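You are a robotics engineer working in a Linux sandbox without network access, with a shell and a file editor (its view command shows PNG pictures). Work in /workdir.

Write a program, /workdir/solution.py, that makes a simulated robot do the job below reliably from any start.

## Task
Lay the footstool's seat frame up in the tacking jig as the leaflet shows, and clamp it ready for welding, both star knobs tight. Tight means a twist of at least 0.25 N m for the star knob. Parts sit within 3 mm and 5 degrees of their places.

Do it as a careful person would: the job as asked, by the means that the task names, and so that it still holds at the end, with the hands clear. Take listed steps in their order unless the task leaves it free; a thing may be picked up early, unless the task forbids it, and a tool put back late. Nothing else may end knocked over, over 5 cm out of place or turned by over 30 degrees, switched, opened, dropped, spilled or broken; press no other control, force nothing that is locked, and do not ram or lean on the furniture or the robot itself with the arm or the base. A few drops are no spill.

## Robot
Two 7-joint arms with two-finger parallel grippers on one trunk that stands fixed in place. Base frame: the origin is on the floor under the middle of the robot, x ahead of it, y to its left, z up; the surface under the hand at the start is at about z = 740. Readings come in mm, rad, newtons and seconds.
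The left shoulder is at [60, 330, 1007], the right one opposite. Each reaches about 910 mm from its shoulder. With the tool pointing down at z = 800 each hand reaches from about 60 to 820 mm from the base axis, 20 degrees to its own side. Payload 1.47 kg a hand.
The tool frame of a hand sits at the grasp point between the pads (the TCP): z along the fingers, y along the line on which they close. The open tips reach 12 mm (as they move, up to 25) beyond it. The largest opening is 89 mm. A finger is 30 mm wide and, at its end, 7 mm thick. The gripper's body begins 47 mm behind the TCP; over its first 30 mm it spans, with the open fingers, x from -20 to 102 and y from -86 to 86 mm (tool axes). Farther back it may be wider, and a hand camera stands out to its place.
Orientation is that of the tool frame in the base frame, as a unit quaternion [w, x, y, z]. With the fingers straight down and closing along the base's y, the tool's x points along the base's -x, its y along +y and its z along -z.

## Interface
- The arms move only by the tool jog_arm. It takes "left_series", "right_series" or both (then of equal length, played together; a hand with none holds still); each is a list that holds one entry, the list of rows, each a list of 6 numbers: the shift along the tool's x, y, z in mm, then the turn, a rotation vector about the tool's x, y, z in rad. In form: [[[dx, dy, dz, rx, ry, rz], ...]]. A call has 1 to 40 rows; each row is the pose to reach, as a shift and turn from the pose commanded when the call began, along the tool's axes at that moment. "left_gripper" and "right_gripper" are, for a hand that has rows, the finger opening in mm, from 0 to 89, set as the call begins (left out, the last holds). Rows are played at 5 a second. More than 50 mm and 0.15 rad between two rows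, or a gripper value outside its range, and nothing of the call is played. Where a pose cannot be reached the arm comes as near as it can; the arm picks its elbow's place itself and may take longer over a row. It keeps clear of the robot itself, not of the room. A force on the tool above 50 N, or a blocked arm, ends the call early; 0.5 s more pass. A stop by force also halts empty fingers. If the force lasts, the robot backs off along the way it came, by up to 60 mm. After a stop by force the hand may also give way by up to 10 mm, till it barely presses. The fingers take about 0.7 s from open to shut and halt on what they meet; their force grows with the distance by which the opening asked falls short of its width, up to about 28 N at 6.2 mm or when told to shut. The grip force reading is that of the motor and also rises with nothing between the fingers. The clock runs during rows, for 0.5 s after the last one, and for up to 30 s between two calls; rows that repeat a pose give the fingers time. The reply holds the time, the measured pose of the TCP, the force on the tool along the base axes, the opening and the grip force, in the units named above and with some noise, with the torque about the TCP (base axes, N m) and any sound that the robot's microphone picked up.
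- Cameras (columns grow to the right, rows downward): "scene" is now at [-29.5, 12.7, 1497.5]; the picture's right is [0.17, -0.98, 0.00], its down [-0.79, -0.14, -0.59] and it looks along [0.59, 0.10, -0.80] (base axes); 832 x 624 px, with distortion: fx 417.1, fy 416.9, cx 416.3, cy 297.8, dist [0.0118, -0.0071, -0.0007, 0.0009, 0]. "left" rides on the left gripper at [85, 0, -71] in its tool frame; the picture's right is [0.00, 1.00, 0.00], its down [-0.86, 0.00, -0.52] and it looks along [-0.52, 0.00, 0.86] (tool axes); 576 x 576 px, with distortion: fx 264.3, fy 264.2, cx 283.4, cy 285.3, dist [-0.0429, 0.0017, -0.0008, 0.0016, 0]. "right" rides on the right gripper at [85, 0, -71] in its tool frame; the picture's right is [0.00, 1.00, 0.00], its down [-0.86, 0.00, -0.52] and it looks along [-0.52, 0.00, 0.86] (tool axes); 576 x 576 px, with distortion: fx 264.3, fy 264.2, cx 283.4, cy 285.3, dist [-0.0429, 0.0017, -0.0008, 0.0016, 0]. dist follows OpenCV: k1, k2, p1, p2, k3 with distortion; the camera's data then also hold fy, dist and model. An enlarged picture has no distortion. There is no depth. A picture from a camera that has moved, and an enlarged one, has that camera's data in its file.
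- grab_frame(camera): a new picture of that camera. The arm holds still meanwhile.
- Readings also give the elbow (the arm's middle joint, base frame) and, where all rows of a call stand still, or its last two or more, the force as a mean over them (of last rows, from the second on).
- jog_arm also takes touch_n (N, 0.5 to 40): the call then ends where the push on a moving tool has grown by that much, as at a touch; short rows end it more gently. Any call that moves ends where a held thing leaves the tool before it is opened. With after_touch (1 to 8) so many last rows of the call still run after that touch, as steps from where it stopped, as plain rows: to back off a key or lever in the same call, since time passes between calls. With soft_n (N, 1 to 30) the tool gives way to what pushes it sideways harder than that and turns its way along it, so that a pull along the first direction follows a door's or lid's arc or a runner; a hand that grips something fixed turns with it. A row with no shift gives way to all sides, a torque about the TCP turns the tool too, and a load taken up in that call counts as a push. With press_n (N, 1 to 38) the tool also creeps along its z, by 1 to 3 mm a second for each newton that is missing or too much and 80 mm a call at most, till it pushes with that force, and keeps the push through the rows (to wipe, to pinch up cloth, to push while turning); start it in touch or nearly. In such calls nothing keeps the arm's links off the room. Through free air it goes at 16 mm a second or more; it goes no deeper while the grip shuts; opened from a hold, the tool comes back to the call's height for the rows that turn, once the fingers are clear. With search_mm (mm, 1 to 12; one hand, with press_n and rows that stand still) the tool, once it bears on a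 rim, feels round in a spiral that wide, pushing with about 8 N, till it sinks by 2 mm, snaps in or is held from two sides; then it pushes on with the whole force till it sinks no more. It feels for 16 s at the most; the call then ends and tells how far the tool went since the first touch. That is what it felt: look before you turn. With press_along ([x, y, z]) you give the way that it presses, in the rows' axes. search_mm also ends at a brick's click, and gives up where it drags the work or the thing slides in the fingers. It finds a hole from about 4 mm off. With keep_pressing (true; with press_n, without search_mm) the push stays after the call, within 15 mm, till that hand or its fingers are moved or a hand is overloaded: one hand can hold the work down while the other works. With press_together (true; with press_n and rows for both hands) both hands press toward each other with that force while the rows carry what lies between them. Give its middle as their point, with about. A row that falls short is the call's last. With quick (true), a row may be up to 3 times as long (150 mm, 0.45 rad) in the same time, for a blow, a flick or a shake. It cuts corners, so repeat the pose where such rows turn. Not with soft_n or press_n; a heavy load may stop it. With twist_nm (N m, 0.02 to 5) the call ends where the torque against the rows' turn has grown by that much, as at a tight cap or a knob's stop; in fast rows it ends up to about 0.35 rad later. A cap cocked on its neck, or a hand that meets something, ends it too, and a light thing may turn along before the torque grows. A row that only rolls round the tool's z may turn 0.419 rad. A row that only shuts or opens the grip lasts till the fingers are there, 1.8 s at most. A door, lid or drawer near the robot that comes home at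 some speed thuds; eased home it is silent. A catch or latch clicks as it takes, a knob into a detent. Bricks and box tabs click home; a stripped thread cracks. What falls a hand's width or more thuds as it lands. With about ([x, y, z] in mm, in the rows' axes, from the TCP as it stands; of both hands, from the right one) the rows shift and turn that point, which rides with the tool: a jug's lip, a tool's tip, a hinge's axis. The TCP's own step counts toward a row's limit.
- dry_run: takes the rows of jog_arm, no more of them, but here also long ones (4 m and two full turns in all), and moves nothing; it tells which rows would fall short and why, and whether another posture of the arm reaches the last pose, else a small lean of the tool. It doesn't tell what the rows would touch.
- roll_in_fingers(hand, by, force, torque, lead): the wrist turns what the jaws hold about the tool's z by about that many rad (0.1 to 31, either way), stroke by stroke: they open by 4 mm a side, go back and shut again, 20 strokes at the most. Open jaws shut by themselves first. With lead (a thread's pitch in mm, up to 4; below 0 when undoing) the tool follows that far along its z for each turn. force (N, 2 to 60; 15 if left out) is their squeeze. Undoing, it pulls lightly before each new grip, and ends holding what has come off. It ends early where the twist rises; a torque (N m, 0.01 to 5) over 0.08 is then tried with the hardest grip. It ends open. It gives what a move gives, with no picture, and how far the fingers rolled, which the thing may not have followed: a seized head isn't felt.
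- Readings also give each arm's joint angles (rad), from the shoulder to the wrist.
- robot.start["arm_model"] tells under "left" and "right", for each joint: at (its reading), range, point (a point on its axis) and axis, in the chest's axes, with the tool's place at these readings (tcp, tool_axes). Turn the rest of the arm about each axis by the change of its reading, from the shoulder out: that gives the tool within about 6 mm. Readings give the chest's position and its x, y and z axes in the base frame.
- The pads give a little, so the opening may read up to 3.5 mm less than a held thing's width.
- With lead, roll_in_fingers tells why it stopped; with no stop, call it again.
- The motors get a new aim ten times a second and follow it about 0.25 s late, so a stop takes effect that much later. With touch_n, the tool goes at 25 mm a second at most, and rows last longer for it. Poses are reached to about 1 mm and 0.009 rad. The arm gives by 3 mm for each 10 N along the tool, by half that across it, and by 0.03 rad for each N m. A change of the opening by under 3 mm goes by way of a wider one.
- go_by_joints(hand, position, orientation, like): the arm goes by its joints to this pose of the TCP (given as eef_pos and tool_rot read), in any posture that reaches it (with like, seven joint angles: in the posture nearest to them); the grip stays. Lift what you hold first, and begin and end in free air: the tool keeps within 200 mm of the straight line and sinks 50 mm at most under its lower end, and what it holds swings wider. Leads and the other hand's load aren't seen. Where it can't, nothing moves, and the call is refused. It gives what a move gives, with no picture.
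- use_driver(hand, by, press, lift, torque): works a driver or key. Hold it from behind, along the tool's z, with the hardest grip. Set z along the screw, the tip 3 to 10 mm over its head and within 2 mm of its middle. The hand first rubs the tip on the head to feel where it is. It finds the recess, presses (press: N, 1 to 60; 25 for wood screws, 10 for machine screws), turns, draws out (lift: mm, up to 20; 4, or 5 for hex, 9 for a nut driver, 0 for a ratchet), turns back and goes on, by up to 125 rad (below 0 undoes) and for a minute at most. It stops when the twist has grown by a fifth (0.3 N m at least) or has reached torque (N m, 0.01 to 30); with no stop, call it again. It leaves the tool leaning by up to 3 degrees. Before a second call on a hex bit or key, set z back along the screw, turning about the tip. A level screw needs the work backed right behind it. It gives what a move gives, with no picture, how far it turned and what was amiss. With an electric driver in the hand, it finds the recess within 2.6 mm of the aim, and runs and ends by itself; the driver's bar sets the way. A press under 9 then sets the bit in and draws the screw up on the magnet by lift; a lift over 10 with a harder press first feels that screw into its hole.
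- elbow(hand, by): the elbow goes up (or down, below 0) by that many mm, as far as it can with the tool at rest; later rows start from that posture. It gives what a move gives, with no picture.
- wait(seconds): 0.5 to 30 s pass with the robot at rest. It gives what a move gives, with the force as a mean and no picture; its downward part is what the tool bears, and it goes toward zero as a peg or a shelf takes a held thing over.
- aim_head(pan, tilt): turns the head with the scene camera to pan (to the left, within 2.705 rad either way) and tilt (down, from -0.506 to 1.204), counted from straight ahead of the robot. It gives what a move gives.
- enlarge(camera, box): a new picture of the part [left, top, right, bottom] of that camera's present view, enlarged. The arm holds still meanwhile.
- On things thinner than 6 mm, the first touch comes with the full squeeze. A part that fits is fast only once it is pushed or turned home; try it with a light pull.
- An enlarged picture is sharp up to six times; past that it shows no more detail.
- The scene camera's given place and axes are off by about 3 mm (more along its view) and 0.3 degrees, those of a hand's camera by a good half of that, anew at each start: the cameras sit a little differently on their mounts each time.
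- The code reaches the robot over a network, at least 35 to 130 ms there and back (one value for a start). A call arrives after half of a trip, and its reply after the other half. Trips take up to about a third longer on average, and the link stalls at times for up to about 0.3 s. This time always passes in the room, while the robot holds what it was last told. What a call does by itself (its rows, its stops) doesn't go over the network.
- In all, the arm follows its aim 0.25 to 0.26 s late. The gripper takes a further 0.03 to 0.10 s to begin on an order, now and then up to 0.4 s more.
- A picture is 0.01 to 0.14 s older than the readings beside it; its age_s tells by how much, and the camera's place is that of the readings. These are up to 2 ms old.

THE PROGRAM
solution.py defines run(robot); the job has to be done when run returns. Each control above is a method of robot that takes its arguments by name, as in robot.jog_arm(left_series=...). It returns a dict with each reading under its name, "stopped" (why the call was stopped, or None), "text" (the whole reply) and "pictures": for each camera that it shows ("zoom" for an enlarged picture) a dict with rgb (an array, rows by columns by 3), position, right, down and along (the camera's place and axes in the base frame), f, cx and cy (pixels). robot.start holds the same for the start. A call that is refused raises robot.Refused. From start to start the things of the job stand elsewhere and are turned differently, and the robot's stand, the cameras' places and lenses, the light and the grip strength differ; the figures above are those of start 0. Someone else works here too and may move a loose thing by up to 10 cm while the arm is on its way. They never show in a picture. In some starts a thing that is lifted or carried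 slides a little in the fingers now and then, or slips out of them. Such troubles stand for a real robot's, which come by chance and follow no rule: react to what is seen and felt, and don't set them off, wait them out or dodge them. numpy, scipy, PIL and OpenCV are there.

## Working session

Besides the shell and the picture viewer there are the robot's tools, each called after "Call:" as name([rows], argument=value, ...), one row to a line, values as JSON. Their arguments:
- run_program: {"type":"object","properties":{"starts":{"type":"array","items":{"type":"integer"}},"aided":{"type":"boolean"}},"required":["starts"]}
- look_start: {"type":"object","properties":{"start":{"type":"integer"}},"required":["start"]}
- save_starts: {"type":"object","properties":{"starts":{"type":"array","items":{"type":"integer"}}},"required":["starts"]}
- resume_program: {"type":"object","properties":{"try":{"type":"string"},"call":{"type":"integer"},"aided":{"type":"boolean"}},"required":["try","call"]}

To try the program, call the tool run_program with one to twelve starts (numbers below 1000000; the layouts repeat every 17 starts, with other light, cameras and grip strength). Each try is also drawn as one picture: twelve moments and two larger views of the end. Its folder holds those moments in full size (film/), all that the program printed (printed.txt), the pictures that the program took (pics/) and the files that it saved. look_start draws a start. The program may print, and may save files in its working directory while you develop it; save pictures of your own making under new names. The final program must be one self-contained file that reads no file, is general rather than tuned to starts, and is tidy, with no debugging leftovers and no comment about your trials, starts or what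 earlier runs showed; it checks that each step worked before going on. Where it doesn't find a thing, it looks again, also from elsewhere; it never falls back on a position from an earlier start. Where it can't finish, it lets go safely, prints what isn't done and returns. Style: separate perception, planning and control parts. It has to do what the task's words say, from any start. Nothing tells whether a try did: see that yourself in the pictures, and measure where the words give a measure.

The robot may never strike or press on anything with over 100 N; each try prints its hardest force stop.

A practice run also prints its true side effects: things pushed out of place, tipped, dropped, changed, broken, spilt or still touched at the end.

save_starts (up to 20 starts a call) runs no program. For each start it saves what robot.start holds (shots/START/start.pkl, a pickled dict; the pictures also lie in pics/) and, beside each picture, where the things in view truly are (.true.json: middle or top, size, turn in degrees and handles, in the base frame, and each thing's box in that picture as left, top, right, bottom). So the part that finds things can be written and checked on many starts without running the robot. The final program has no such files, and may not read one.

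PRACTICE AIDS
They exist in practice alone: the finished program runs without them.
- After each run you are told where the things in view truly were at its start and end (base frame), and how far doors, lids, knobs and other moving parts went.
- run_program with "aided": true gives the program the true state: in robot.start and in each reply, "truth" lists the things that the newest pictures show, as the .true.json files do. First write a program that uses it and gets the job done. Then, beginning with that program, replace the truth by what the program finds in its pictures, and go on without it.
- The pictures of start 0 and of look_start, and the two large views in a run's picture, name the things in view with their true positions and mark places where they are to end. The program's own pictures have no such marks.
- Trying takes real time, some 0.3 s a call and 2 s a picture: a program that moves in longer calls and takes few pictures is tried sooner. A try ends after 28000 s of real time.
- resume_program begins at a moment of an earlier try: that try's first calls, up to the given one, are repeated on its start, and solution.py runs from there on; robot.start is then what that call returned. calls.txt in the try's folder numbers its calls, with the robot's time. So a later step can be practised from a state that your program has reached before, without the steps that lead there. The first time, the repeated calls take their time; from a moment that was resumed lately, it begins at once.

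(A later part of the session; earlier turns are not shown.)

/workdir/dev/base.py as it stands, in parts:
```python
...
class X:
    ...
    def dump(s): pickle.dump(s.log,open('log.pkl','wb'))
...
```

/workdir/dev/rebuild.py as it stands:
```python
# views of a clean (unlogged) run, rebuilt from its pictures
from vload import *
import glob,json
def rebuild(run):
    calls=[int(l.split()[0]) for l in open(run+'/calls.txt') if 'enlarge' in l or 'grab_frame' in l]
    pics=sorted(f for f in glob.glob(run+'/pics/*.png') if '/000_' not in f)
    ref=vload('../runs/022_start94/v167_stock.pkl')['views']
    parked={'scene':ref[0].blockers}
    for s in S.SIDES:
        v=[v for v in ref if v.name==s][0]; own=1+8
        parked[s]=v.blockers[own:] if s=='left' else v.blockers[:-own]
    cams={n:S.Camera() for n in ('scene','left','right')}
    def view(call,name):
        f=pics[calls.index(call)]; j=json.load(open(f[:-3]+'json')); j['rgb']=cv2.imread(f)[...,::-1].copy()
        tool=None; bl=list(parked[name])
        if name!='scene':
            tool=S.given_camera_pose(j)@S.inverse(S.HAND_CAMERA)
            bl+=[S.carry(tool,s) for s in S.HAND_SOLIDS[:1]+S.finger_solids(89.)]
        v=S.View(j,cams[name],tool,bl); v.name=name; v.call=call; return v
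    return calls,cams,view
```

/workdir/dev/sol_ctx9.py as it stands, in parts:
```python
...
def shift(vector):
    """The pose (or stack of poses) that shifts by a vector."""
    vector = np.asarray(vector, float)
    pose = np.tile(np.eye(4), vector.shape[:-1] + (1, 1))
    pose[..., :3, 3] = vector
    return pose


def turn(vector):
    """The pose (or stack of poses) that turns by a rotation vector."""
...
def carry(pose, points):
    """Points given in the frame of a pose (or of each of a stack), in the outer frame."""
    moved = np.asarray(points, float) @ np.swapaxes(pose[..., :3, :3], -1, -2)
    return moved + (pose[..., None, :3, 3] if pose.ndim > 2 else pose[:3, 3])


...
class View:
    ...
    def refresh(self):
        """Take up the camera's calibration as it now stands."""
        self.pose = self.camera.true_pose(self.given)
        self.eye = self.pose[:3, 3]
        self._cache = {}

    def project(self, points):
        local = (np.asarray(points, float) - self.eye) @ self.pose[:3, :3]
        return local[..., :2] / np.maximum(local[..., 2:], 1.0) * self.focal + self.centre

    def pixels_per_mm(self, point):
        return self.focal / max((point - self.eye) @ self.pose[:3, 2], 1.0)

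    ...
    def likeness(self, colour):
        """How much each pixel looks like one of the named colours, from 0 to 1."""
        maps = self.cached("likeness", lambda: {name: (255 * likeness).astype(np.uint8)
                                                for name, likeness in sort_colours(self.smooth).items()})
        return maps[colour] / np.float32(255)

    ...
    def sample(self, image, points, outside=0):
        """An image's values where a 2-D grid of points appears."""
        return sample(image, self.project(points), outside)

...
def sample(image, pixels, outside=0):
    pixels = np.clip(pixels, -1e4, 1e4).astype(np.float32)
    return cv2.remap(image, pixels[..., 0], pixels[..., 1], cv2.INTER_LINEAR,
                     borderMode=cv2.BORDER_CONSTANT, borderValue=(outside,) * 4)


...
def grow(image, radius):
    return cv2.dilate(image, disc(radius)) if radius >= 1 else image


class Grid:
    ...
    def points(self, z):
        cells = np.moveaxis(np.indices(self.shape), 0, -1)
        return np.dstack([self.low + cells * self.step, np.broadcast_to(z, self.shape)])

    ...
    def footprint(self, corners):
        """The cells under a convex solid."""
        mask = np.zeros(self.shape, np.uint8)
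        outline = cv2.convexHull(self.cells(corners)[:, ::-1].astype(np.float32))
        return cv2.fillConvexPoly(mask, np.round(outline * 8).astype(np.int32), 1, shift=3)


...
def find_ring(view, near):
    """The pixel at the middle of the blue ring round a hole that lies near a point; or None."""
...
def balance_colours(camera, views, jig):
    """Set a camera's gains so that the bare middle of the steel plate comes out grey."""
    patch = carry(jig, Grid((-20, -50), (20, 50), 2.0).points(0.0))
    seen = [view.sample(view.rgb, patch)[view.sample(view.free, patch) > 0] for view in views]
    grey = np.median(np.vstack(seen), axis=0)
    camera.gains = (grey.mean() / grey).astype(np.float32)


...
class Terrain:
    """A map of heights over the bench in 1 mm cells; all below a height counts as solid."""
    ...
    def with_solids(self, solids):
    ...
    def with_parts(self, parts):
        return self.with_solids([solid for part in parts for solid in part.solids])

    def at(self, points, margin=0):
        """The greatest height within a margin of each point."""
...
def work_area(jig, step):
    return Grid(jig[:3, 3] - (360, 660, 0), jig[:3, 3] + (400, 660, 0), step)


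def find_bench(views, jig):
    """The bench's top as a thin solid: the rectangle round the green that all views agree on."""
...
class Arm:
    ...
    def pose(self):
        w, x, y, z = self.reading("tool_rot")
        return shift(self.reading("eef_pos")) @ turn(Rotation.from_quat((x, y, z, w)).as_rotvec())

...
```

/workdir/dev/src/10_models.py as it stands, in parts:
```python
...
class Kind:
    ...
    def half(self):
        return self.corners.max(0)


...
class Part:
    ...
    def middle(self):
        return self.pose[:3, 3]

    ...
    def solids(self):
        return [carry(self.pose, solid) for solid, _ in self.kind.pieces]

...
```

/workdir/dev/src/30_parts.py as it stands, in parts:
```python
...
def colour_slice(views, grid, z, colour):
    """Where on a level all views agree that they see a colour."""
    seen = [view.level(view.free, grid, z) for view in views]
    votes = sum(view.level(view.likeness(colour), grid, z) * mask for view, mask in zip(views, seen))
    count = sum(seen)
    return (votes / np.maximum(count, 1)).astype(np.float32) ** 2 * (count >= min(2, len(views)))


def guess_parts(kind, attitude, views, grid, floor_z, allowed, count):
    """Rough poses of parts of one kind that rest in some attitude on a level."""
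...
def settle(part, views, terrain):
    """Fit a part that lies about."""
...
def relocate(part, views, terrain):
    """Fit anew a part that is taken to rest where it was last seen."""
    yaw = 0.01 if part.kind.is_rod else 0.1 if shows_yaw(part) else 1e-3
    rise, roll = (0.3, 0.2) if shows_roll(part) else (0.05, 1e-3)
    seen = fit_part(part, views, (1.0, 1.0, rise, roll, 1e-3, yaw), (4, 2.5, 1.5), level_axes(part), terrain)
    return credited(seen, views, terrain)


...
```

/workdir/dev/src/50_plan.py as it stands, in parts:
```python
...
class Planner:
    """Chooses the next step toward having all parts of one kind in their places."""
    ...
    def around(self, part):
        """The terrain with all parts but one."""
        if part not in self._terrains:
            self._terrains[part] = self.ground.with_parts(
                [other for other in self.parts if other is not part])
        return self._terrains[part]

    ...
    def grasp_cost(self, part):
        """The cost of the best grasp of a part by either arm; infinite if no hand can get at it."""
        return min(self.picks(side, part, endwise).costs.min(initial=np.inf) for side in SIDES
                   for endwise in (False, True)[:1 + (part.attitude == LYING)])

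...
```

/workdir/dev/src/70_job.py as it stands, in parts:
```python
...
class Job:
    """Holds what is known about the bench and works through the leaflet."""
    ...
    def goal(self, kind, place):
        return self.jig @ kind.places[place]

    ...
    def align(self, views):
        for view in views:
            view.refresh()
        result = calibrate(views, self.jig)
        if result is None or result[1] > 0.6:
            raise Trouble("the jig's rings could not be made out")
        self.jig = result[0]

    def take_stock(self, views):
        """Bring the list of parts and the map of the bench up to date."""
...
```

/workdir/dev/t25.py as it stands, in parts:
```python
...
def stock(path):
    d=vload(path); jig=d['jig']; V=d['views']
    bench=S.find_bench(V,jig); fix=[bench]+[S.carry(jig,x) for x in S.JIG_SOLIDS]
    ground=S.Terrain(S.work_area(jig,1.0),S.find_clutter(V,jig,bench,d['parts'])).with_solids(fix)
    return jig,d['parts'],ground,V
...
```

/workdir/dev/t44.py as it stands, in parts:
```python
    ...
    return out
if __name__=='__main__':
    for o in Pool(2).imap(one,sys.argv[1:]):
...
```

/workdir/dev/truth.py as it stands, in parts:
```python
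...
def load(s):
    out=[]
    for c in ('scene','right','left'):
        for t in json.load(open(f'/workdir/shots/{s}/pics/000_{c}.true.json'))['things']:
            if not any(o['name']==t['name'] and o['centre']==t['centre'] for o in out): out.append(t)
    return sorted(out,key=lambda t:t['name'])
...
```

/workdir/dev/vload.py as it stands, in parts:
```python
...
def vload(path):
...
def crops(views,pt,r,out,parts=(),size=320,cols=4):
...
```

View /workdir/dev/m.png

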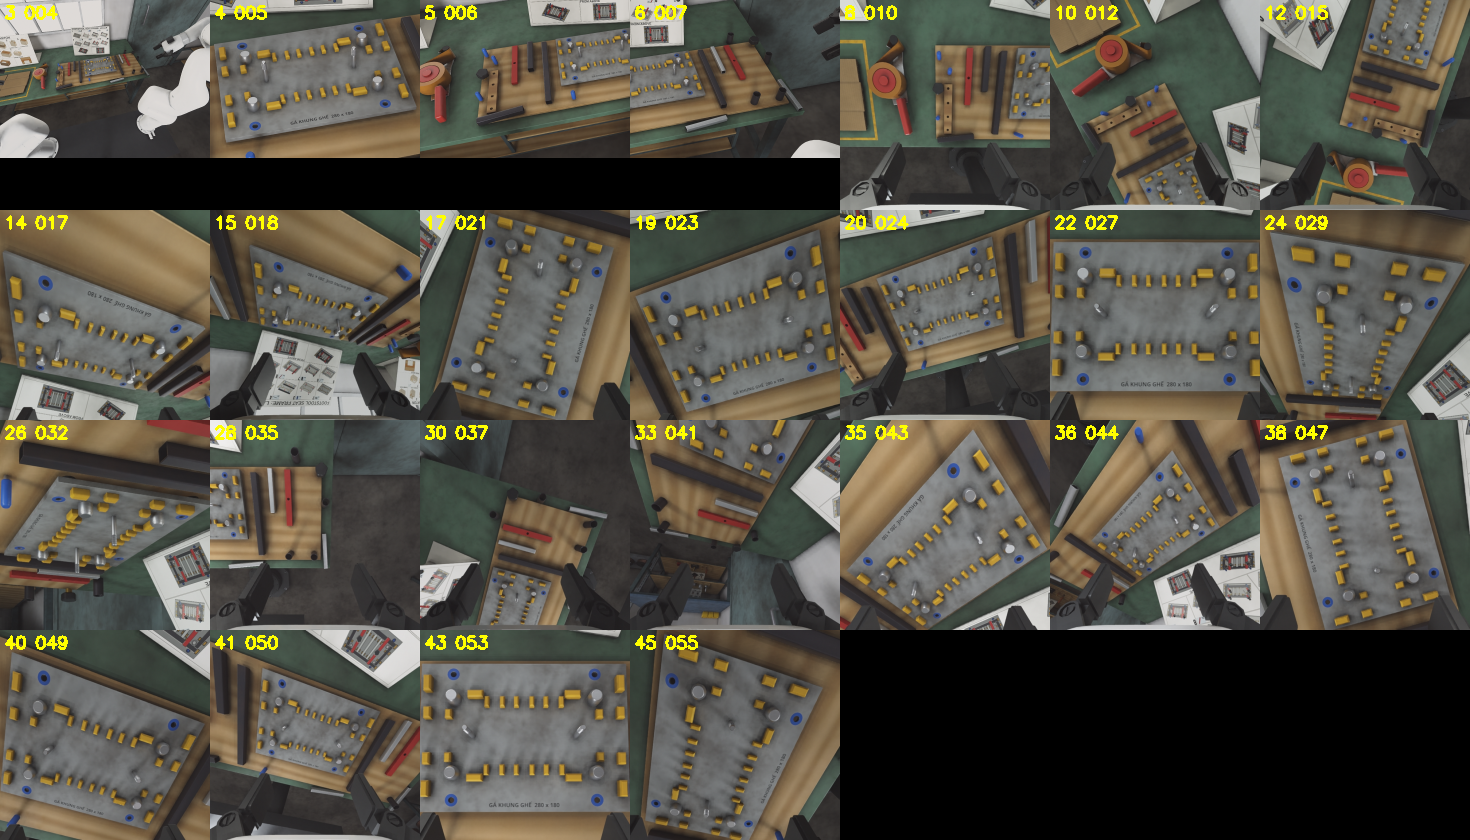

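```bash
cd /workdir/dev && cat > t45.py <<'EOF'
from rebuild import *
def load128():
    calls,cams,view=rebuild('../runs/029_start128')
    job=S.Job(None); job.jig=S.shift((690.,-110,766))
    close={'scene':[view(4,'scene')],'left':[view(c,'left') for c in (14,17,19,22,24,26)],'right':[view(c,'right') for c in (35,38,40,43,45,47)]}
    for n,vs in close.items(): S.balance_colours(cams[n],vs,job.jig)
    job.align(sum(close.values(),[]))
    def survey(first):
        cs=calls[calls.index(first):][:12]
        return [view(c,n) for c,n in zip(cs,['scene']*2+['left']*5+['right']*5)]
    first=[view(5,'scene'),view(6,'scene')]+[view(c,'left') for c in (8,10,12,15,20)]+[view(c,'right') for c in (28,30,33,36,41)]
    return job,[first]+[survey(c) for c in (214,333,360,387)]
if __name__=='__main__':
    job,surveys=load128(); ims=[]
    for i,views in enumerate(surveys):
        if i==1:
            for k in (S.PIN,S.LONG_TUBE):
                for j,p in enumerate([p for p in job.parts if p.kind is k]): p.place=j; p.pose=job.goal(k,j)
        if i==2:
            job.parts=[p for p in job.parts if p.kind not in (S.SHORT_TUBE,S.THIN_TUBE) or p.middle[1]<-540]
            job.parts+=[S.Part(k,job.goal(k,j),1.,j) for k in (S.SHORT_TUBE,S.THIN_TUBE) for j in (0,1)]
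        job.take_stock(views)
        t=[p for p in job.parts if p.kind is S.THIN_TUBE and p.middle[1]<-540]
        bench=S.find_bench(views,job.jig)
        print(i,len(job.parts),sum(p.place is not None for p in job.parts),[(p.middle.round(1),round(p.match,2),p.pose[2,:3].round(2)) for p in t],[round(S.Planner(job.jig,g,job.parts).grasp_cost(t[0]),1) for g in job.grounds],bench[:,:2].round().tolist(),flush=True)
        h=job.grounds[1].with_parts(job.parts).heights
        im=cv2.applyColorMap(np.clip((h-730)*2.5,0,255).astype(np.uint8),cv2.COLORMAP_JET)[::-1,::-1][:,-500:]
        ims.append(im)
    cv2.imwrite('m.png',cv2.resize(np.hstack(ims),None,fx=.6,fy=.6))
EOF
time python3 t45.py
```

```text
Traceback (most recent call last):
  File "/workdir/dev/t45.py", line 14, in <module>
    job,surveys=load128(); ims=[]
                ~~~~~~~^^
  File "/workdir/dev/t45.py", line 7, in load128
    job.align(sum(close.values(),[]))
    ~~~~~~~~~^^^^^^^^^^^^^^^^^^^^^^^^
  File "/workdir/dev/src/70_job.py", line 137, in align
    raise Trouble("the jig's rings could not be made out")
sol.Trouble: the jig's rings could not be made out

real	0m1.284s
user	0m1.333s
sys	0m0.071s
```

View /workdir/dev/m.png

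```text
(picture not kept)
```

```bash
cd /workdir/dev && sed -n 195,300p src/20_views.py | grep -v "^$" | sed -n '1,200p' | awk '/def balance_colours/{skip=1} /def calibrate/{skip=0} !skip'
```

```text
        between = patch.footprint(carry(turned, PLATE_SOLID)) * (1 - grow(on_stops, 2))
        score = (mean_under(yellow, on_stops) - mean_under(yellow, between)) \
            * mean_under(grey, between)
        cell = np.unravel_index(score.argmax(), score.shape)
        if score[cell] > best[0]:
            best = (score[cell], shift((*grid.place(cell), PLATE_Z)) @ turned)
    return best[1] if best[0] > 0.25 else None
def mean_under(image, stencil):
    """The image's mean under a stencil, for every place of the stencil's middle."""
    kernel = stencil.astype(np.float32) / max(stencil.sum(), 1)
    return cv2.filter2D(image, -1, kernel, borderType=cv2.BORDER_CONSTANT)
def find_ring(view, near):
    """The pixel at the middle of the blue ring round a hole that lies near a point; or None."""
    grid = Grid(near - 24, near + 24, 0.2)
    points = grid.points(near[2])
    blueness = cv2.GaussianBlur(-tints(view.sample(view.colour, points))[0], (0, 0), 1.5)
    plain, blue = np.median(blueness), np.percentile(blueness, 96)
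    if blue - plain < 0.3:
        return None
    mask = (blueness > (plain + blue) / 2) & (view.sample(view.free, points) > 0)
    outlines = cv2.findContours(mask.astype(np.uint8), cv2.RETR_EXTERNAL, cv2.CHAIN_APPROX_NONE)[0]
    if not outlines:
        return None
    rim = grid.place(max(outlines, key=len)[:, 0, ::-1]) - near[:2]
    middle = np.linalg.lstsq(np.c_[2 * rim, np.ones(len(rim))], (rim ** 2).sum(1), rcond=None)[0][:2]
    radii = np.linalg.norm(rim - middle, axis=1)
    if radii.std() > 0.3 or abs(radii.mean() - RING_RADIUS) > 1.0:
        return None
    return view.project(near + (*middle, 0))
def calibrate(views, jig):
    """Fit the jig's pose and the cameras' mounts to the rings that the views show.
    Returns the jig's pose and the misfit in mm; None for a camera that saw too few rings.
    """
    cameras = list({id(view.camera): view.camera for view in views}.values())
    sightings = [(view, hole, pixel) for view in views for hole in HOLES
                 if (pixel := find_ring(view, carry(jig, hole))) is not None]
    if any(sum(view.camera is camera for view, _, _ in sightings) < 3 for camera in cameras):
        return None
    spread = np.concatenate([np.repeat((2.0, 0.004), 3) * (1 if any(
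        view.camera is camera and view.tool is not None for view in views) else 2)
        for camera in cameras])
    def apply(x):
        for camera, error in zip(cameras, x[4:].reshape(-1, 6)):
            camera.mount_error = error
        for view in views:
            view.refresh()
        return shift(x[:3]) @ jig @ turn(x[3] * Z)
    def misfit(x):
        pose = apply(x)
        errors = [(view.project(carry(pose, hole)) - pixel) / view.pixels_per_mm(carry(pose, hole))
                  for view, hole, pixel in sightings]
        return np.r_[np.ravel(errors) / 0.2, x[4:] / spread, x[2] / 1.0]
    fit = least_squares(misfit, np.zeros(4 + len(spread)), x_scale="jac", loss="soft_l1", f_scale=2)
    return apply(fit.x), 0.2 * np.std(fit.fun[:2 * len(sightings)])
```

```bash
cd /workdir/dev && cat >> rebuild.py <<'EOF'
def calibrate_all(views,jig,cams):
    from scipy.optimize import least_squares
    sg=[(v,h,px) for v in views for h in S.HOLES if (px:=S.find_ring(v,S.carry(jig,h))) is not None]
    def mis(x):
        for c,e in zip(cams.values(),x.reshape(3,12)): c.base_error,c.mount_error=e[:6],e[6:]
        for v in views: v.refresh()
        e=[(v.project(S.carry(jig,h))-px)/v.pixels_per_mm(S.carry(jig,h)) for v,h,px in sg]
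        return np.r_[np.ravel(e)/.2,x/np.tile(np.repeat((2.,.004),3),6)]
    f=least_squares(mis,np.zeros(36),x_scale='jac'); mis(f.x); return .2*np.std(f.fun[:2*len(sg)])
EOF
sed -i 's/job.align(sum(close.values(),\[\]))/print(calibrate_all(sum(close.values(),[]),job.jig,cams))/' t45.py; time python3 t45.py
```

```text
0.08824149395924397Traceback (most recent call last):
  File "/workdir/dev/t45.py", line 25, in <module>
    print(i,len(job.parts),sum(p.place is not None for p in job.parts),[(p.middle.round(1),round(p.match,2),p.pose[2,:3].round(2)) for p in t],[round(S.Planner(job.jig,g,job.parts).grasp_cost(t[0]),1) for g in job.grounds],bench[:,:2].round().tolist(),flush=True)
                                                                                                                                                                                                ~^^^
IndexError: list index out of range

real	0m25.590s
user	0m26.028s
sys	0m0.300s
```

```bash
cd /workdir/dev && cat src/30_parts.py
```

```text
# =============================================================================
# Perception: parts
# =============================================================================

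GOOD_MATCH, FAIR_MATCH, FAINT_MATCH = 0.65, 0.45, 0.3
ASKEW_DOUBT = 0.06      # taken off the match of a part that is fitted as lying askew
CONTRASTS = np.array([[0.33, 0.33, 0.33], [1.0, 0, -1.0], [-1.6, 3.2, -1.6]], np.float32)


def outline(view, part, spacing):
    """Points along a part's outline in a view: where they are, outward normals, and their piece."""
    hulls, found = [], []
    for index, (solid, _) in enumerate(part.looks):
        solid = carry(part.pose, solid)
        pixels = view.project(solid)
        first = cv2.convexHull(pixels.astype(np.float32), returnPoints=False)[:, 0]
        second = np.roll(first, -1)
        sides = pixels[second] - pixels[first]
        lengths = np.linalg.norm(sides, axis=1)
        ends = np.cumsum(lengths)
        along = np.arange(spacing / 2, ends[-1], spacing)
        side = np.searchsorted(ends, along)
        share = ((ends[side] - along) / lengths[side])[:, None]
        normals = unit(sides)[:, ::-1] * (1, -1)
        hulls.append((normals, np.sum(normals * pixels[first], axis=1)))
        found.append((share * solid[first[side]] + (1 - share) * solid[second[side]],
                      normals[side], np.full(len(side), index)))
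    points, normals, pieces = map(np.concatenate, zip(*found))
    pixels, keep = view.project(points), np.ones(len(points), bool)
    for index, (faces, offsets) in enumerate(hulls):
        keep &= (pieces == index) | ((pixels @ faces.T - offsets).max(1) > 1.5)
    if part.shows_face:     # a face's long edges count only where no side shows beyond them
        beyond = (view.project(part.solids[0]) @ normals.T).max(0) - np.sum(normals * pixels, axis=1)
        at_end = np.abs((points - part.middle) @ part.pose[:3, 0]) > part.kind.half[0] - 0.1
        keep &= at_end | (beyond < 2.5 * view.pixels_per_mm(part.middle))
    return points[keep], normals[keep], pieces[keep]


@dataclass
class Edges:
    """The edges that one view shows near a part's outline."""
    points: np.ndarray      # on the model
    planes: np.ndarray      # normals of the planes through the eye and the outline
    gaps: np.ndarray        # from the model out to the edge, in mm
    strength: np.ndarray    # how much they look like the part's edges
    hollow: np.ndarray      # where the part's colour is missing inside the outline
    noise: float            # in mm


def find_edges(view, part, reach, terrain=None):
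    """Look across the outline, so many mm each way, for where the part's colour ends; or None."""
    scale = view.pixels_per_mm(part.middle)
    corners = view.project(carry(part.pose, part.kind.corners))
    if (not 0.3 < scale < 25 or np.ptp(corners, axis=0).max() > 2e4
            or (corners.max(0) < 0).any() or (corners.min(0) > view.size).any()):
        return None
    points, normals, pieces = outline(view, part, max(2.0, (2.5 if part.kind.is_rod else 1.2) * scale))
    if not len(points):
        return None
    stride = max(0.5, reach * scale / 24)
    margin = int(np.ceil(max(2.0, 0.7 * scale) / stride))
    count = int(np.ceil(max(reach * scale, 1.5) / stride))
    offsets = np.arange(-count - margin, count + margin + 1) * stride
    pixels = view.project(points)[:, None] + normals[:, None] * offsets[:, None]
    free = sample(view.free, pixels) > 0
    seen = free[:, count:count + 2 * margin + 1].all(1)
    if terrain is not None:
        seen &= ~terrain.hides(points, view.eye)
    if seen.sum() < 3:
        return None
    points, normals, pieces, pixels, free = (a[seen] for a in (points, normals, pieces, pixels, free))
    colours = sample(view.smooth, pixels)
    likeness, colours = sort_colours(colours), colours @ CONTRASTS.T
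    like = np.choose(pieces[:, None], [likeness[colour] for _, colour in part.looks])
    glare = likeness["steel"]
    inner, outer = slice(0, -2 * margin), slice(2 * margin, None)
    slope = np.linalg.norm(np.gradient(colours, axis=1), axis=2)[:, margin:-margin] / stride
    contrast = np.linalg.norm(colours[:, outer] - colours[:, inner], axis=2) \
        / (colours[:, outer, 0] + colours[:, inner, 0] + 20)
    fitness = np.clip(0.1 + like[:, inner] - 0.75 * like[:, outer], 0, 1) * ramp(contrast, 0, 0.25)
    score = np.sqrt(slope) * fitness * (free[:, inner] & free[:, outer])
    score *= 1 - 0.3 * np.linspace(-1, 1, score.shape[1]) ** 2
    rows, best = np.arange(len(points)), score.argmax(1).clip(1, score.shape[1] - 2)
    before, top, after = (slope[rows, best + step] for step in (-1, 0, 1))
    nudge = np.clip((after - before) / 2 / np.maximum(2 * top - before - after, 1e-3), -1, 1)
    local = (points - view.eye) @ view.pose[:3, :3]
    planes = np.c_[normals, -np.sum(normals * local[:, :2], axis=1) / local[:, 2]]
    gaps = (best + nudge - count) * stride * local[:, 2] / view.focal / np.linalg.norm(planes, axis=1)
    return Edges(points, unit(planes) @ view.pose[:3, :3].T, gaps, ramp(fitness[rows, best], 0.05, 0.4),
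                 (np.maximum(like, glare)[:, :count + margin].max(1) < 0.15) & (pieces == 0),
                 0.15 + 0.4 / scale + (0.25 if view.tool is None else 0))


def displaced(part, motion):
    """A part shifted, and turned about its middle, by a motion of six numbers."""
    change = shift(part.middle + motion[:3]) @ turn(motion[3:]) @ shift(-part.middle)
    return replace(part, pose=change @ part.pose)


def fit_part(part, views, slack, reaches, axes, terrain):
    """The part moved so that its outlines lie on the edges in the views.

    slack tells how freely it may shift along and turn about the given axes.
    """
    basis = np.kron(np.eye(2), axes[:3, :3]) * np.asarray(slack, float)
    state, fitted = np.zeros(6), replace(part)
    for reach in reaches:
        found = [edges for view in views if (edges := find_edges(view, fitted, reach, terrain))]
        if not found:
            return replace(part, match=0.0)
        points, planes, gaps, strength = (np.concatenate([getattr(edges, name) for edges in found])
                                          for name in ("points", "planes", "gaps", "strength"))
        noise = np.concatenate([np.full(len(edges.gaps), edges.noise) for edges in found])
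        slopes = np.c_[planes, np.cross(points - fitted.middle, planes)] @ basis
        step = np.zeros(6)
        for tolerance in (reach, reach / 2, reach / 4, reach / 6):
            weights = strength / (4 * noise ** 2) \
                / (1 + ((gaps - slopes @ step) / (tolerance + noise)) ** 2) ** 2
            step = np.linalg.solve(slopes.T * weights @ slopes + np.eye(6),
                                   slopes.T @ (weights * gaps) - state)
        state += step
        fitted = displaced(part, basis @ state)
    fitted.match = rate_match(fitted, found, gaps - slopes @ step)
    return fitted


def rate_match(part, found, misfits):
    """How well the edges bear a part out.  Of many views, the worst is taken to be blocked."""
    votes = [edges.strength * ramp(np.abs(misfit) - edges.noise, 1.3, 0.4) - 1.5 * edges.hollow
             for edges, misfit in zip(found, np.split(misfits, np.cumsum([len(e.gaps) for e in found])))]
    order = np.argsort([vote.mean() for vote in votes])[len(found) > 2:]
    votes = np.concatenate([votes[index] for index in order])
    ends = np.abs(np.vstack([found[index].planes for index in order]) @ part.pose[:3, 0]) > 0.3
    if part.kind.is_rod and ends.any():
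        return float(0.6 * votes.mean() + 0.4 * votes[ends].mean())
    return float(votes.mean())


def best_match(parts):
    return max(parts, key=lambda part: part.match)


def colour_slice(views, grid, z, colour):
    """Where on a level all views agree that they see a colour."""
    seen = [view.level(view.free, grid, z) for view in views]
    votes = sum(view.level(view.likeness(colour), grid, z) * mask for view, mask in zip(views, seen))
    count = sum(seen)
    return (votes / np.maximum(count, 1)).astype(np.float32) ** 2 * (count >= min(2, len(views)))


def guess_parts(kind, attitude, views, grid, floor_z, allowed, count):
    """Rough poses of parts of one kind that rest in some attitude on a level."""
    (solid, colour), rest = kind.face or kind.pieces[0], ATTITUDES[attitude]
    lies = attitude in (LYING, LEANING)
    z = floor_z - carry(rest, kind.corners)[:, 2].min()
    evidence = colour_slice(views, grid, z + carry(rest, solid)[:, 2].mean(), colour)
    if (evidence * allowed).max() < 0.3:
        return []
    radius = grid.step * np.ceil((np.linalg.norm(kind.half) + 12) / grid.step)
    patch = Grid((-radius, -radius), (radius, radius), grid.step)
    if kind.is_rod:
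        yaws = np.arange(0, np.pi, 8 / kind.half[0])
    else:
        yaws = np.arange(0, np.pi, np.pi / 12) if lies else np.zeros(1)
    centred = carry(rest, solid - solid.mean(0))
    best, best_yaw = np.zeros(grid.shape, np.float32), np.zeros(grid.shape)
    for yaw in yaws:
        inside = patch.footprint(carry(turn(yaw * Z), centred))
        around = grow(inside, 10 / grid.step) - grow(inside, 3 / grid.step)
        score = cv2.filter2D(evidence, -1, inside / inside.sum() - around / around.sum(),
                             borderType=cv2.BORDER_CONSTANT) * allowed
        best_yaw[score > best] = yaw
        best = np.maximum(best, score)
    guesses = []
    while len(guesses) < count and best.max() > 0.2:
        cell = np.unravel_index(best.argmax(), best.shape)
        middle = np.r_[grid.place(cell), z]
        if lies:
            turns = [0] if kind.reversible else np.arange(0, 2 * np.pi, np.pi / (1 + (attitude == LEANING)))
        else:
            turns = np.arange(3) * 2 * np.pi / 15 if kind is KNOB else [0]
        poses = [turn((best_yaw[cell] + extra) * Z) @ rest for extra in turns]
        guesses.append([Part(kind, shift(middle - carry(pose, solid.mean(0)) * (1, 1, 0)) @ pose)
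                        for pose in poses])
        best[grow(grid.footprint(guesses[-1][0].solids[0]), 4 / grid.step) > 0] = 0
    return guesses


def level_axes(part):
    """Upright axes with y across the part."""
    return turn(heading(part.resting_frame[:3, 0]) * Z)


def shows_yaw(part):
    return part.kind.repeats <= 5 or part.attitude == LYING


def shows_roll(part):
    return part.kind is KNOB and part.attitude == LYING


def rate_boss(knob, views):
    """How well the views agree on a knob's brass boss: not on top if it stands, else where it should be."""
    upright = knob.attitude == UPRIGHT
    spot = carry(knob.pose, circle(6.5, KNOB.half[2] if upright else 2 - KNOB.half[2]))[None]
    brass = [view.sample(view.likeness("brass"), spot).mean() for view in views
             if view.sample(view.free, spot).all()
             and (upright or unit(view.eye - knob.middle) @ knob.pose[:3, 2] < 0.3)]
    if not brass:
        return 1.0
    return 1 - ramp(np.median(brass), 0.1, 0.6) if upright else ramp(np.median(brass), 0.1, 0.6)


def credited(part, views, terrain):
    """A fitted part, with less of a match if it is sunk in something or, a knob, the wrong way round."""
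    points = carry(part.pose, skin([part.kind.corners], 8.0))
    credit = ramp(np.mean(terrain.at(points) > points[:, 2] + 3), 0.6, 0.3)
    if part.kind is KNOB:
        credit *= 0.5 + 0.5 * rate_boss(part, views)
    return replace(part, match=part.match * credit)


def or_askew(flat, views, slack, terrain):
    """A fit of a part that lies flat; or, if it suits the views clearly better, one propped up or rolled."""
    kind, axes = flat.kind, level_axes(flat)
    tilts = [(0, 0, 0)]         # (rise, roll, pitch)
    if kind.is_rod and flat.match < 0.85:
        tilts += [(10, 0, sign * 10 / kind.half[0]) for sign in (-1, 1)]
        tilts += [(kind.width / 4, np.pi / 4, 0)] * (kind is not BAR)
    elif flat.match < 0.75:
        tilts += [(4, 0, -0.5), (4, 0, 0.5)]
    slack = np.maximum(slack, (0, 5, 4, 0, 0.15, 0))
    fits = [fit_part(displaced(flat, np.r_[rise * Z, axes[:3, :2] @ angles]), views, slack,
                     (6, 4, 3, 2, 1.5), axes, terrain) for rise, *angles in tilts]
    best = best_match(credited(fit, views, terrain) for fit in fits)
    return best_match([flat, replace(best, match=best.match - ASKEW_DOUBT)])


def settle(part, views, terrain):
    """Fit a part that lies about."""
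    def fit_from(motions, reaches):
        fits = [fit_part(replace(part, pose=part.pose @ motion), views, slack, reaches, axes, terrain)
                for motion in motions]
        return best_match(credited(fit, views, terrain) for fit in fits)

    kind, axes = part.kind, level_axes(part)
    rise, roll, spins = (0.7, 0.3, (0, -0.42, 0.42)) if shows_roll(part) else (0.05, 1e-3, (0,))
    slack = (5, 5, rise, roll, 1e-3, 0.2 if shows_yaw(part) else 1e-3)
    flat = fit_from(spin(Z, spins), (6, 4, 2.5, 1.5))
    if kind.is_rod and 0.25 < flat.match < 0.75:      # it may have caught on the edge of a shadow
        asides = shift(np.outer((0, -3.5, 3.5, -7, 7), axes[:3, 1] @ part.pose[:3, :3]))
        flat = best_match([flat, fit_from(asides, (3, 2.5, 2, 1.5))])
    propped = np.ptp(terrain.at(carry(flat.pose, skin([kind.corners], 8.0)), 3)) > 3
    if 0.2 < flat.match < 0.93 and propped and (kind.is_rod or part.attitude == LYING):
        return or_askew(flat, views, slack, terrain)
    return flat


@functools.cache
def filling(kind):
    """Points on and in a part."""
    solid = kind.pieces[0][0]
    return skin([solid, (solid + solid.mean(0)) / 2], 4.0)


def overlap(a, b):
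    """Whether two parts would take up the same room."""
    if np.linalg.norm(a.middle - b.middle) > np.linalg.norm(a.kind.half) + np.linalg.norm(b.kind.half):
        return False
    faces = ConvexHull(b.solids[0]).equations
    return (carry(a.pose, filling(a.kind)) @ faces[:, :3].T + faces[:, 3]).max(1).min() < -3.5


def find_parts(wanted, views, bare, grid, known=(), convincing=lambda part: part.match > GOOD_MATCH):
    """Search a grid for parts besides the known ones; wanted tells how many of each kind at the most."""
    levels = [BENCH_Z, BOARD_Z, PLATE_Z]
    if known:       # a part that was dropped may rest on the stops or on other parts
        levels += [BOARD_Z + 20, PLATE_Z + STOP_HEIGHT, PLATE_Z + 20, PLATE_Z + 32]
    found = []
    for kind in sorted(wanted, key=lambda kind: -kind.half[0]):
        terrain = bare.with_parts([*known, *found])
        ground = terrain.at(grid.points(0.0))
        candidates = []
        for floor_z in levels:
            borne = (np.abs(ground - floor_z) < 3).astype(np.uint8)
            reach = kind.half[0] / 2 if known and kind.is_rod else 8
            allowed = grow(borne, reach / grid.step) * (ground < floor_z + 11)
            for attitude in kind.attitudes:
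                for variants in guess_parts(kind, attitude, views, grid, floor_z, allowed, wanted[kind] + 5):
                    candidates.append(best_match(settle(guess, views, terrain) for guess in variants))
        for part in sorted(candidates, key=lambda part: -part.match):
            if (convincing(part) and not any(overlap(part, other) for other in [*known, *found])
                    and sum(other.kind is kind for other in found) < wanted[kind]):
                found.append(part)
    return found


def relocate(part, views, terrain):
    """Fit anew a part that is taken to rest where it was last seen."""
    yaw = 0.01 if part.kind.is_rod else 0.1 if shows_yaw(part) else 1e-3
    rise, roll = (0.3, 0.2) if shows_roll(part) else (0.05, 1e-3)
    seen = fit_part(part, views, (1.0, 1.0, rise, roll, 1e-3, yaw), (4, 2.5, 1.5), level_axes(part), terrain)
    return credited(seen, views, terrain)


def locate_in_hand(part, tool, views, terrain):
    """Fit a held part; it may have slid or pitched between the pads, and a knob may have spun."""
    across = tool[:3, 1]
    forward = unit(np.cross(across, part.pose[:3, 1 if abs(across @ part.pose[:3, 2]) > 0.7 else 2]))
    axes = np.column_stack([forward, across, np.cross(forward, across)])
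    spun = 0.15 if part.kind is KNOB else 0.002
    firm = fit_part(part, views, (0.3, 0.1, 0.3, 0.002, 0.005, spun), (2, 1.5), axes, terrain)
    offsets = [(0, 0), (0, -9), (0, -18), (12, -4), (-12, -4), (24, 0), (-24, 0), (0, 9)]
    slips = [shift(axes[:, ::2] @ offset) for offset in offsets]
    pitch_step, pitch_doubt = (0.12, 0.4) if part.kind.is_rod else (0.22, 0.15)
    if firm.match < 0.6:
        pad = carry(tool, (0, 0, tip_reach(part.kind.width) - 8))
        for step in np.outer(np.arange(1, 8), (1, -1)).ravel():
            slips += [shift(forward * (12 * step + 24 * np.sign(step)))] * part.kind.is_rod
            slips += [shift(pad) @ turn(pitch_step * step * across) @ shift(-pad)]
    best, to_beat = firm, firm.match + 0.1
    for slip in slips:
        if to_beat < 1:
            slid = fit_part(replace(part, pose=slip @ part.pose), views, (3, 0.1, 3, 0.002, 0.1, spun),
                            (8, 5, 3, 2, 1.5), axes, terrain)
            merit = slid.match - np.dot((0.002, pitch_doubt), misplacement(slid, part.pose))
            if merit > to_beat:
                best, to_beat = slid, merit + 0.05
        to_beat = max(to_beat, 0.45)
    return best


def locate_in_jig(part, views, terrain):
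    """Fit a part that should sit in its place; it may be a little off, and a rod may have stuck."""
    yaw = 1e-3 if part.kind.repeats > 5 else 0.3 if part.kind is KNOB else 0.03
    along = 0.05 if part.kind is SHORT_TUBE else 1      # its ends do not show against the long tubes
    slack = (along, 1, 1, 0.01, 0.01, yaw)
    seen = fit_part(part, views, slack, (4, 2.5, 1.5), level_axes(part), terrain)
    stuck = or_askew(seen, views, slack, terrain) if part.kind.is_rod and seen.match < 0.85 else seen
    return stuck if stuck.match > GOOD_MATCH else seen


def locate_on_stud(knob, views, terrain):
    """Fit a knob that may stand anywhere on the thread above its place."""
    guesses = [replace(knob, pose=shift(rise * Z) @ knob.pose) for rise in (0, 4, 8, 12)]
    return best_match(locate_in_jig(guess, views, terrain) for guess in guesses)


def misplacement(part, goal):
    """How far a part is from a pose, in mm and in rad, whichever way round it lies."""
    offset = np.linalg.norm(part.middle - goal[:3, 3])
    axes = (0, 2) if part.kind.is_rod else (2,)
    angles = [angle_between(part.pose[:3, axis], goal[:3, axis]) for axis in axes]
    return offset, max(min(angle, np.pi - angle) if part.kind.reversible else angle for angle in angles)
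```

```bash
cd /workdir/dev && cat > t46.py <<'EOF'
from t45 import *
job,surveys=load128()
true=S.Part(S.THIN_TUBE,S.shift((524.3,-556.7,747.5))@S.turn(0.073*S.Z))
for i,views in enumerate(surveys):
    for v in views: v.refresh()
    grid=S.work_area(job.jig,1.); bench=S.find_bench(views,job.jig)
    bare=S.Terrain(grid,np.zeros(grid.shape,np.float32)).with_solids([bench]+[S.carry(job.jig,s) for s in S.JIG_SOLIDS])
    g=S.work_area(job.jig,2.5); ground=bare.at(g.points(0.))
    allowed=S.grow((np.abs(ground-740)<3).astype(np.uint8),8/2.5)*(ground<751)
    gs=S.guess_parts(S.THIN_TUBE,S.UPRIGHT,views,g,740.,allowed,8)
    r=S.relocate(true,views,bare); s=S.settle(true,views,bare)
    ev=S.colour_slice(views,g,754.5,'steel'); m=g.footprint(true.solids[0]*1)>0
    print(i,'reloc',round(r.match,2),r.middle.round(1),'settle',round(s.match,2),s.middle.round(1),'ev',ev[m].mean().round(2),[x[0].middle[:2].round().tolist() for x in gs],bench[:,:2].round().tolist())
    pts=S.carry(true.pose,np.array([[(x,0,7.5) for x in range(-60,61,5)]],float))
    print('   ',[(v.name[0],int(v.sample(v.colour,pts).mean()),round(float(v.sample(v.likeness('steel'),pts).mean()),2)) for v in views if v.sample(v.free,pts).mean()>.5])
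    if i==0: crops(views,true.middle,90,'m.png',[true])
EOF
python3 t46.py
```

```text
0.08824149395924397
0 reloc 0.94 [ 524.  -556.9  747.5] settle 0.95 [ 523.9 -556.9  747.5] ev 0.28 [[470.0, -242.0], [958.0, 540.0], [880.0, -200.0], [890.0, -125.0], [1082.0, -152.0], [925.0, 78.0], [928.0, -272.0], [905.0, -52.0]] [[450.0, 550.0], [450.0, -578.0], [1090.0, -578.0], [1090.0, 550.0]]
    [('s', 97, 0.53), ('r', 162, 0.8), ('r', 138, 0.71), ('r', 87, 0.45), ('r', 83, 0.4)]
1 reloc 0.96 [ 524.  -556.9  747.5] settle 0.96 [ 523.9 -556.9  747.5] ev 0.27 [[470.0, -242.0], [955.0, 540.0], [1082.0, -192.0], [925.0, 75.0], [1082.0, 52.0], [1082.0, -118.0], [1030.0, 540.0], [880.0, -200.0]] [[450.0, 550.0], [450.0, -578.0], [1090.0, -578.0], [1090.0, 550.0]]
    [('s', 98, 0.53), ('r', 139, 0.72), ('r', 131, 0.69), ('r', 87, 0.44)]
2 reloc 0.95 [ 524.  -556.9  747.5] settle 0.95 [ 523.9 -556.9  747.5] ev 0.29 [[955.0, 540.0], [1082.0, -192.0], [925.0, 75.0], [1082.0, -118.0], [1082.0, 0.0], [880.0, -200.0], [978.0, -282.0], [1030.0, 540.0]] [[450.0, 550.0], [450.0, -578.0], [1090.0, -578.0], [1090.0, 550.0]]
    [('s', 97, 0.52), ('r', 150, 0.76), ('r', 142, 0.73), ('r', 95, 0.49), ('r', 87, 0.43)]
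3 reloc 0.94 [ 523.9 -557.1  747.5] settle 0.94 [ 523.9 -557.1  747.5] ev 0.27 [[958.0, 542.0], [925.0, 75.0], [1082.0, -142.0], [880.0, -200.0], [1032.0, 540.0], [892.0, -120.0], [1065.0, 60.0], [522.0, -558.0]] [[450.0, 550.0], [450.0, -578.0], [1090.0, -578.0], [1090.0, 550.0]]
    [('s', 98, 0.53), ('l', 62, 0.13), ('r', 148, 0.75), ('r', 138, 0.71), ('r', 126, 0.67)]
4 reloc 0.96 [ 523.9 -556.8  747.5] settle 0.96 [ 523.9 -556.9  747.5] ev 0.3 [[955.0, 540.0], [1082.0, -192.0], [925.0, 75.0], [525.0, -555.0], [1030.0, 540.0], [892.0, -120.0], [880.0, -200.0], [1082.0, -118.0]] [[450.0, 550.0], [450.0, -578.0], [1090.0, -578.0], [1090.0, 550.0]]
    [('s', 97, 0.52), ('r', 146, 0.74), ('r', 136, 0.7), ('r', 92, 0.48)]
```

View /workdir/dev/m.png

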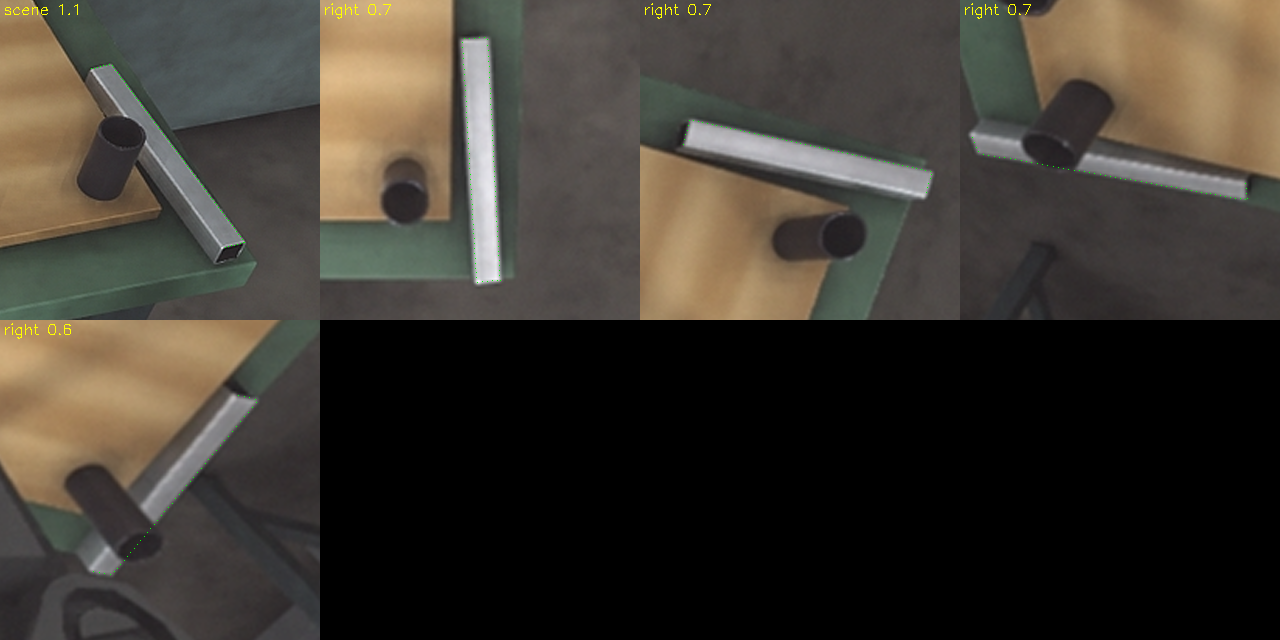

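```bash
cd /workdir/dev && cat > t47.py <<'EOF'
# reference parts of each layout, cached
from vload import *
import glob,pickle,os
from multiprocessing import Pool
def firsts():
    out=[]
    for dn in sorted(glob.glob('../runs/0*')):
        fs=sorted(glob.glob(dn+'/v0[2-6]*stock.pkl'))
        if fs and 17<=int(dn[8:11])<=23: out.append((int(dn.split('start')[1]),fs[0]))
    return out
def ref(l):
    for n,f in firsts()[::-1]:
        if n%17==l:
            d=vload(f); job=S.Job(None); job.jig=d['jig']; job.take_stock(d['views'])
            if len(job.parts)==19: return [(p.kind.name,p.pose) for p in job.parts]
if __name__=='__main__':
    print(len(firsts()))
    r=Pool(2).map(ref,range(17),1); pickle.dump(r,open('../data/refparts.pkl','wb')); print([x is not None for x in r])
EOF
export OMP_NUM_THREADS=1 OPENBLAS_NUM_THREADS=1; time python3 t47.py
```

```text
60
[True, True, True, True, True, True, True, True, True, True, True, True, True, True, True, True, True]
real	3m51.261s
user	7m16.038s
sys	0m1.525s
```

```bash
cd /workdir/dev && cat > t48.py <<'EOF'
# rank and score of the rough guess of each true part, for two ways of scoring
from t47 import *
from t45 import load128
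import inspect
REF=pickle.load(open('../data/refparts.pkl','rb'))
src=inspect.getsource(S.guess_parts)
def variant(*subs):
    s=src.replace('best.max() > 0.2','best.max() > 0.05').replace('max() < 0.3','max() < 0.05').replace('        best[grow(','        guesses[-1][0].match=float(best.max())\n        best[grow(')
    for a,b in subs: assert a in s; s=s.replace(a,b)
    ns=dict(vars(S)); exec(s,ns); return ns['guess_parts']
V=[variant(),variant(('* allowed\n        best_yaw','* allowed / (0.3 + cv2.filter2D(evidence, -1, inside / inside.sum() + around / around.sum(), borderType=cv2.BORDER_CONSTANT))\n        best_yaw'))]
def one(a):
    n,f=a
    if f is None: job,sv=load128(); views,jig=sv[0],job.jig
    else: d=vload(f); views,jig=d['views'],d['jig']
    ref=[S.Part(K[k],p) for k,p in REF[n%17]]
    grid=S.work_area(jig,1.); bare=S.Terrain(grid,np.zeros(grid.shape,np.float32)).with_solids([S.find_bench(views,jig)]+[S.carry(jig,s) for s in S.JIG_SOLIDS])
    g=S.work_area(jig,2.5); found=[]; rows=[]
    for kind in sorted(S.LEAFLET_ORDER,key=lambda k:-k.half[0]):
        ground=bare.with_parts(found).at(g.points(0.)); mine=[p for p in ref if p.kind is kind]; res={id(p):[(99,0)]*len(V) for p in mine}
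        for z in (740.,750.):
            allowed=S.grow((np.abs(ground-z)<3).astype(np.uint8),8/2.5)*(ground<z+11)
            for att in {p.attitude for p in mine if abs(min(s[:,2].min() for s in p.solids)-z)<8}:
                for vi,fn in enumerate(V):
                    for rank,gs in enumerate(fn(kind,att,views,g,z,allowed,30)):
                        for p in mine:
                            if p.attitude==att and min(np.linalg.norm((x.middle-p.middle)[:2]) for x in gs)<10 and rank<res[id(p)][vi][0]: res[id(p)][vi]=(rank,gs[0].match)
        rows+=[(n,kind.name,p.attitude,p.middle.round().astype(int).tolist(),len(mine)+5,res[id(p)]) for p in mine]
        found+=mine
    return rows
if __name__=='__main__':
    rows=sum(Pool(2).map(one,[(128,None)]+firsts(),1),[]); pickle.dump(rows,open('ranks.pkl','wb'))
    for k in K:
        rs=[r for r in rows if r[1]==k]
        for vi in range(len(V)):
            rk=np.array([r[5][vi][0] for r in rs]); sc=np.array([r[5][vi][1] for r in rs])
            print(k,vi,'limit',rs[0][4],'worst ranks',np.sort(rk)[::-1][:8],'lowest',np.sort(sc)[:8].round(2))
EOF
export OMP_NUM_THREADS=1 OPENBLAS_NUM_THREADS=1; time python3 t48.py
```

```text
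0.08824149395924397
stop pin 0 limit 9 worst ranks [3 3 3 3 3 3 3 3] lowest [0.52 0.52 0.55 0.55 0.57 0.58 0.58 0.58]
stop pin 1 limit 9 worst ranks [3 3 3 3 3 3 3 2] lowest [0.44 0.52 0.52 0.53 0.53 0.53 0.54 0.54]
long tube 0 limit 7 worst ranks [1 1 1 1 1 1 1 1] lowest [0.8  0.82 0.82 0.84 0.85 0.85 0.86 0.86]
long tube 1 limit 7 worst ranks [2 1 1 1 1 1 1 1] lowest [0.54 0.56 0.56 0.58 0.59 0.61 0.61 0.61]
short tube 0 limit 7 worst ranks [1 1 1 1 1 1 1 1] lowest [0.54 0.55 0.57 0.63 0.75 0.77 0.77 0.77]
short tube 1 limit 7 worst ranks [6 5 1 1 1 1 1 1] lowest [0.32 0.33 0.4  0.51 0.53 0.55 0.57 0.57]
thin tube 0 limit 8 worst ranks [4 2 2 2 2 2 2 2] lowest [0.12 0.31 0.33 0.34 0.35 0.35 0.36 0.38]
thin tube 1 limit 8 worst ranks [2 2 2 2 2 2 2 2] lowest [0.47 0.5  0.5  0.52 0.52 0.53 0.53 0.53]
leg socket 0 limit 9 worst ranks [3 3 3 3 3 3 3 3] lowest [0.5  0.51 0.51 0.51 0.51 0.52 0.52 0.52]
leg socket 1 limit 9 worst ranks [7 5 5 5 5 4 4 4] lowest [0.31 0.31 0.31 0.32 0.32 0.33 0.34 0.34]
clamp bar 0 limit 7 worst ranks [1 1 1 1 1 1 1 1] lowest [0.67 0.69 0.69 0.7  0.72 0.74 0.75 0.81]
clamp bar 1 limit 7 worst ranks [1 1 1 1 1 1 1 1] lowest [0.66 0.66 0.67 0.67 0.67 0.68 0.68 0.68]
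star knob 0 limit 7 worst ranks [5 5 4 4 3 3 3 3] lowest [0.35 0.36 0.41 0.42 0.43 0.43 0.43 0.43]
star knob 1 limit 7 worst ranks [4 3 2 2 2 2 1 1] lowest [0.44 0.45 0.45 0.45 0.47 0.49 0.51 0.51]
real	2m19.353s
user	4m29.310s
sys	0m5.090s
```

```bash
cd /workdir/dev && python3 -c "
import pickle
rows=pickle.load(open('ranks.pkl','rb'))
for r in rows:
    if r[5][0][1]<0.39 or r[5][0][0]>3 or (r[0]==128 and r[1]=='thin tube'): print(r[:4],[(a,round(b,2)) for a,b in r[5]])
"
```

```text
(128, 'thin tube', 'upright', [470, -242, 747]) [(0, 0.44), (0, 0.57)]
(128, 'thin tube', 'upright', [739, -367, 757]) [(0, 0.41), (0, 0.57)]
(128, 'thin tube', 'upright', [524, -557, 748]) [(4, 0.12), (2, 0.47)]
(37, 'thin tube', 'upright', [471, -318, 757]) [(1, 0.35), (1, 0.53)]
(37, 'thin tube', 'upright', [639, -318, 757]) [(2, 0.33), (2, 0.52)]
(44, 'thin tube', 'upright', [739, -268, 758]) [(2, 0.39), (2, 0.56)]
(61, 'thin tube', 'upright', [739, -268, 758]) [(2, 0.34), (2, 0.52)]
(61, 'star knob', 'lying', [568, 452, 758]) [(5, 0.42), (0, 0.57)]
(71, 'thin tube', 'upright', [639, -318, 757]) [(2, 0.36), (2, 0.54)]
(75, 'thin tube', 'upright', [776, -337, 757]) [(1, 0.38), (0, 0.56)]
(76, 'star knob', 'lying', [599, 546, 758]) [(4, 0.43), (1, 0.51)]
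(77, 'thin tube', 'upright', [739, -367, 757]) [(0, 0.35), (0, 0.53)]
(77, 'thin tube', 'upright', [524, -557, 748]) [(2, 0.31), (2, 0.5)]
(79, 'star knob', 'lying', [562, 445, 758]) [(4, 0.36), (2, 0.51)]
(86, 'thin tube', 'upright', [715, -163, 757]) [(1, 0.38), (1, 0.53)]
(93, 'star knob', 'lying', [599, 546, 758]) [(5, 0.35), (4, 0.49)]
(95, 'thin tube', 'upright', [739, -268, 758]) [(2, 0.38), (2, 0.55)]
```

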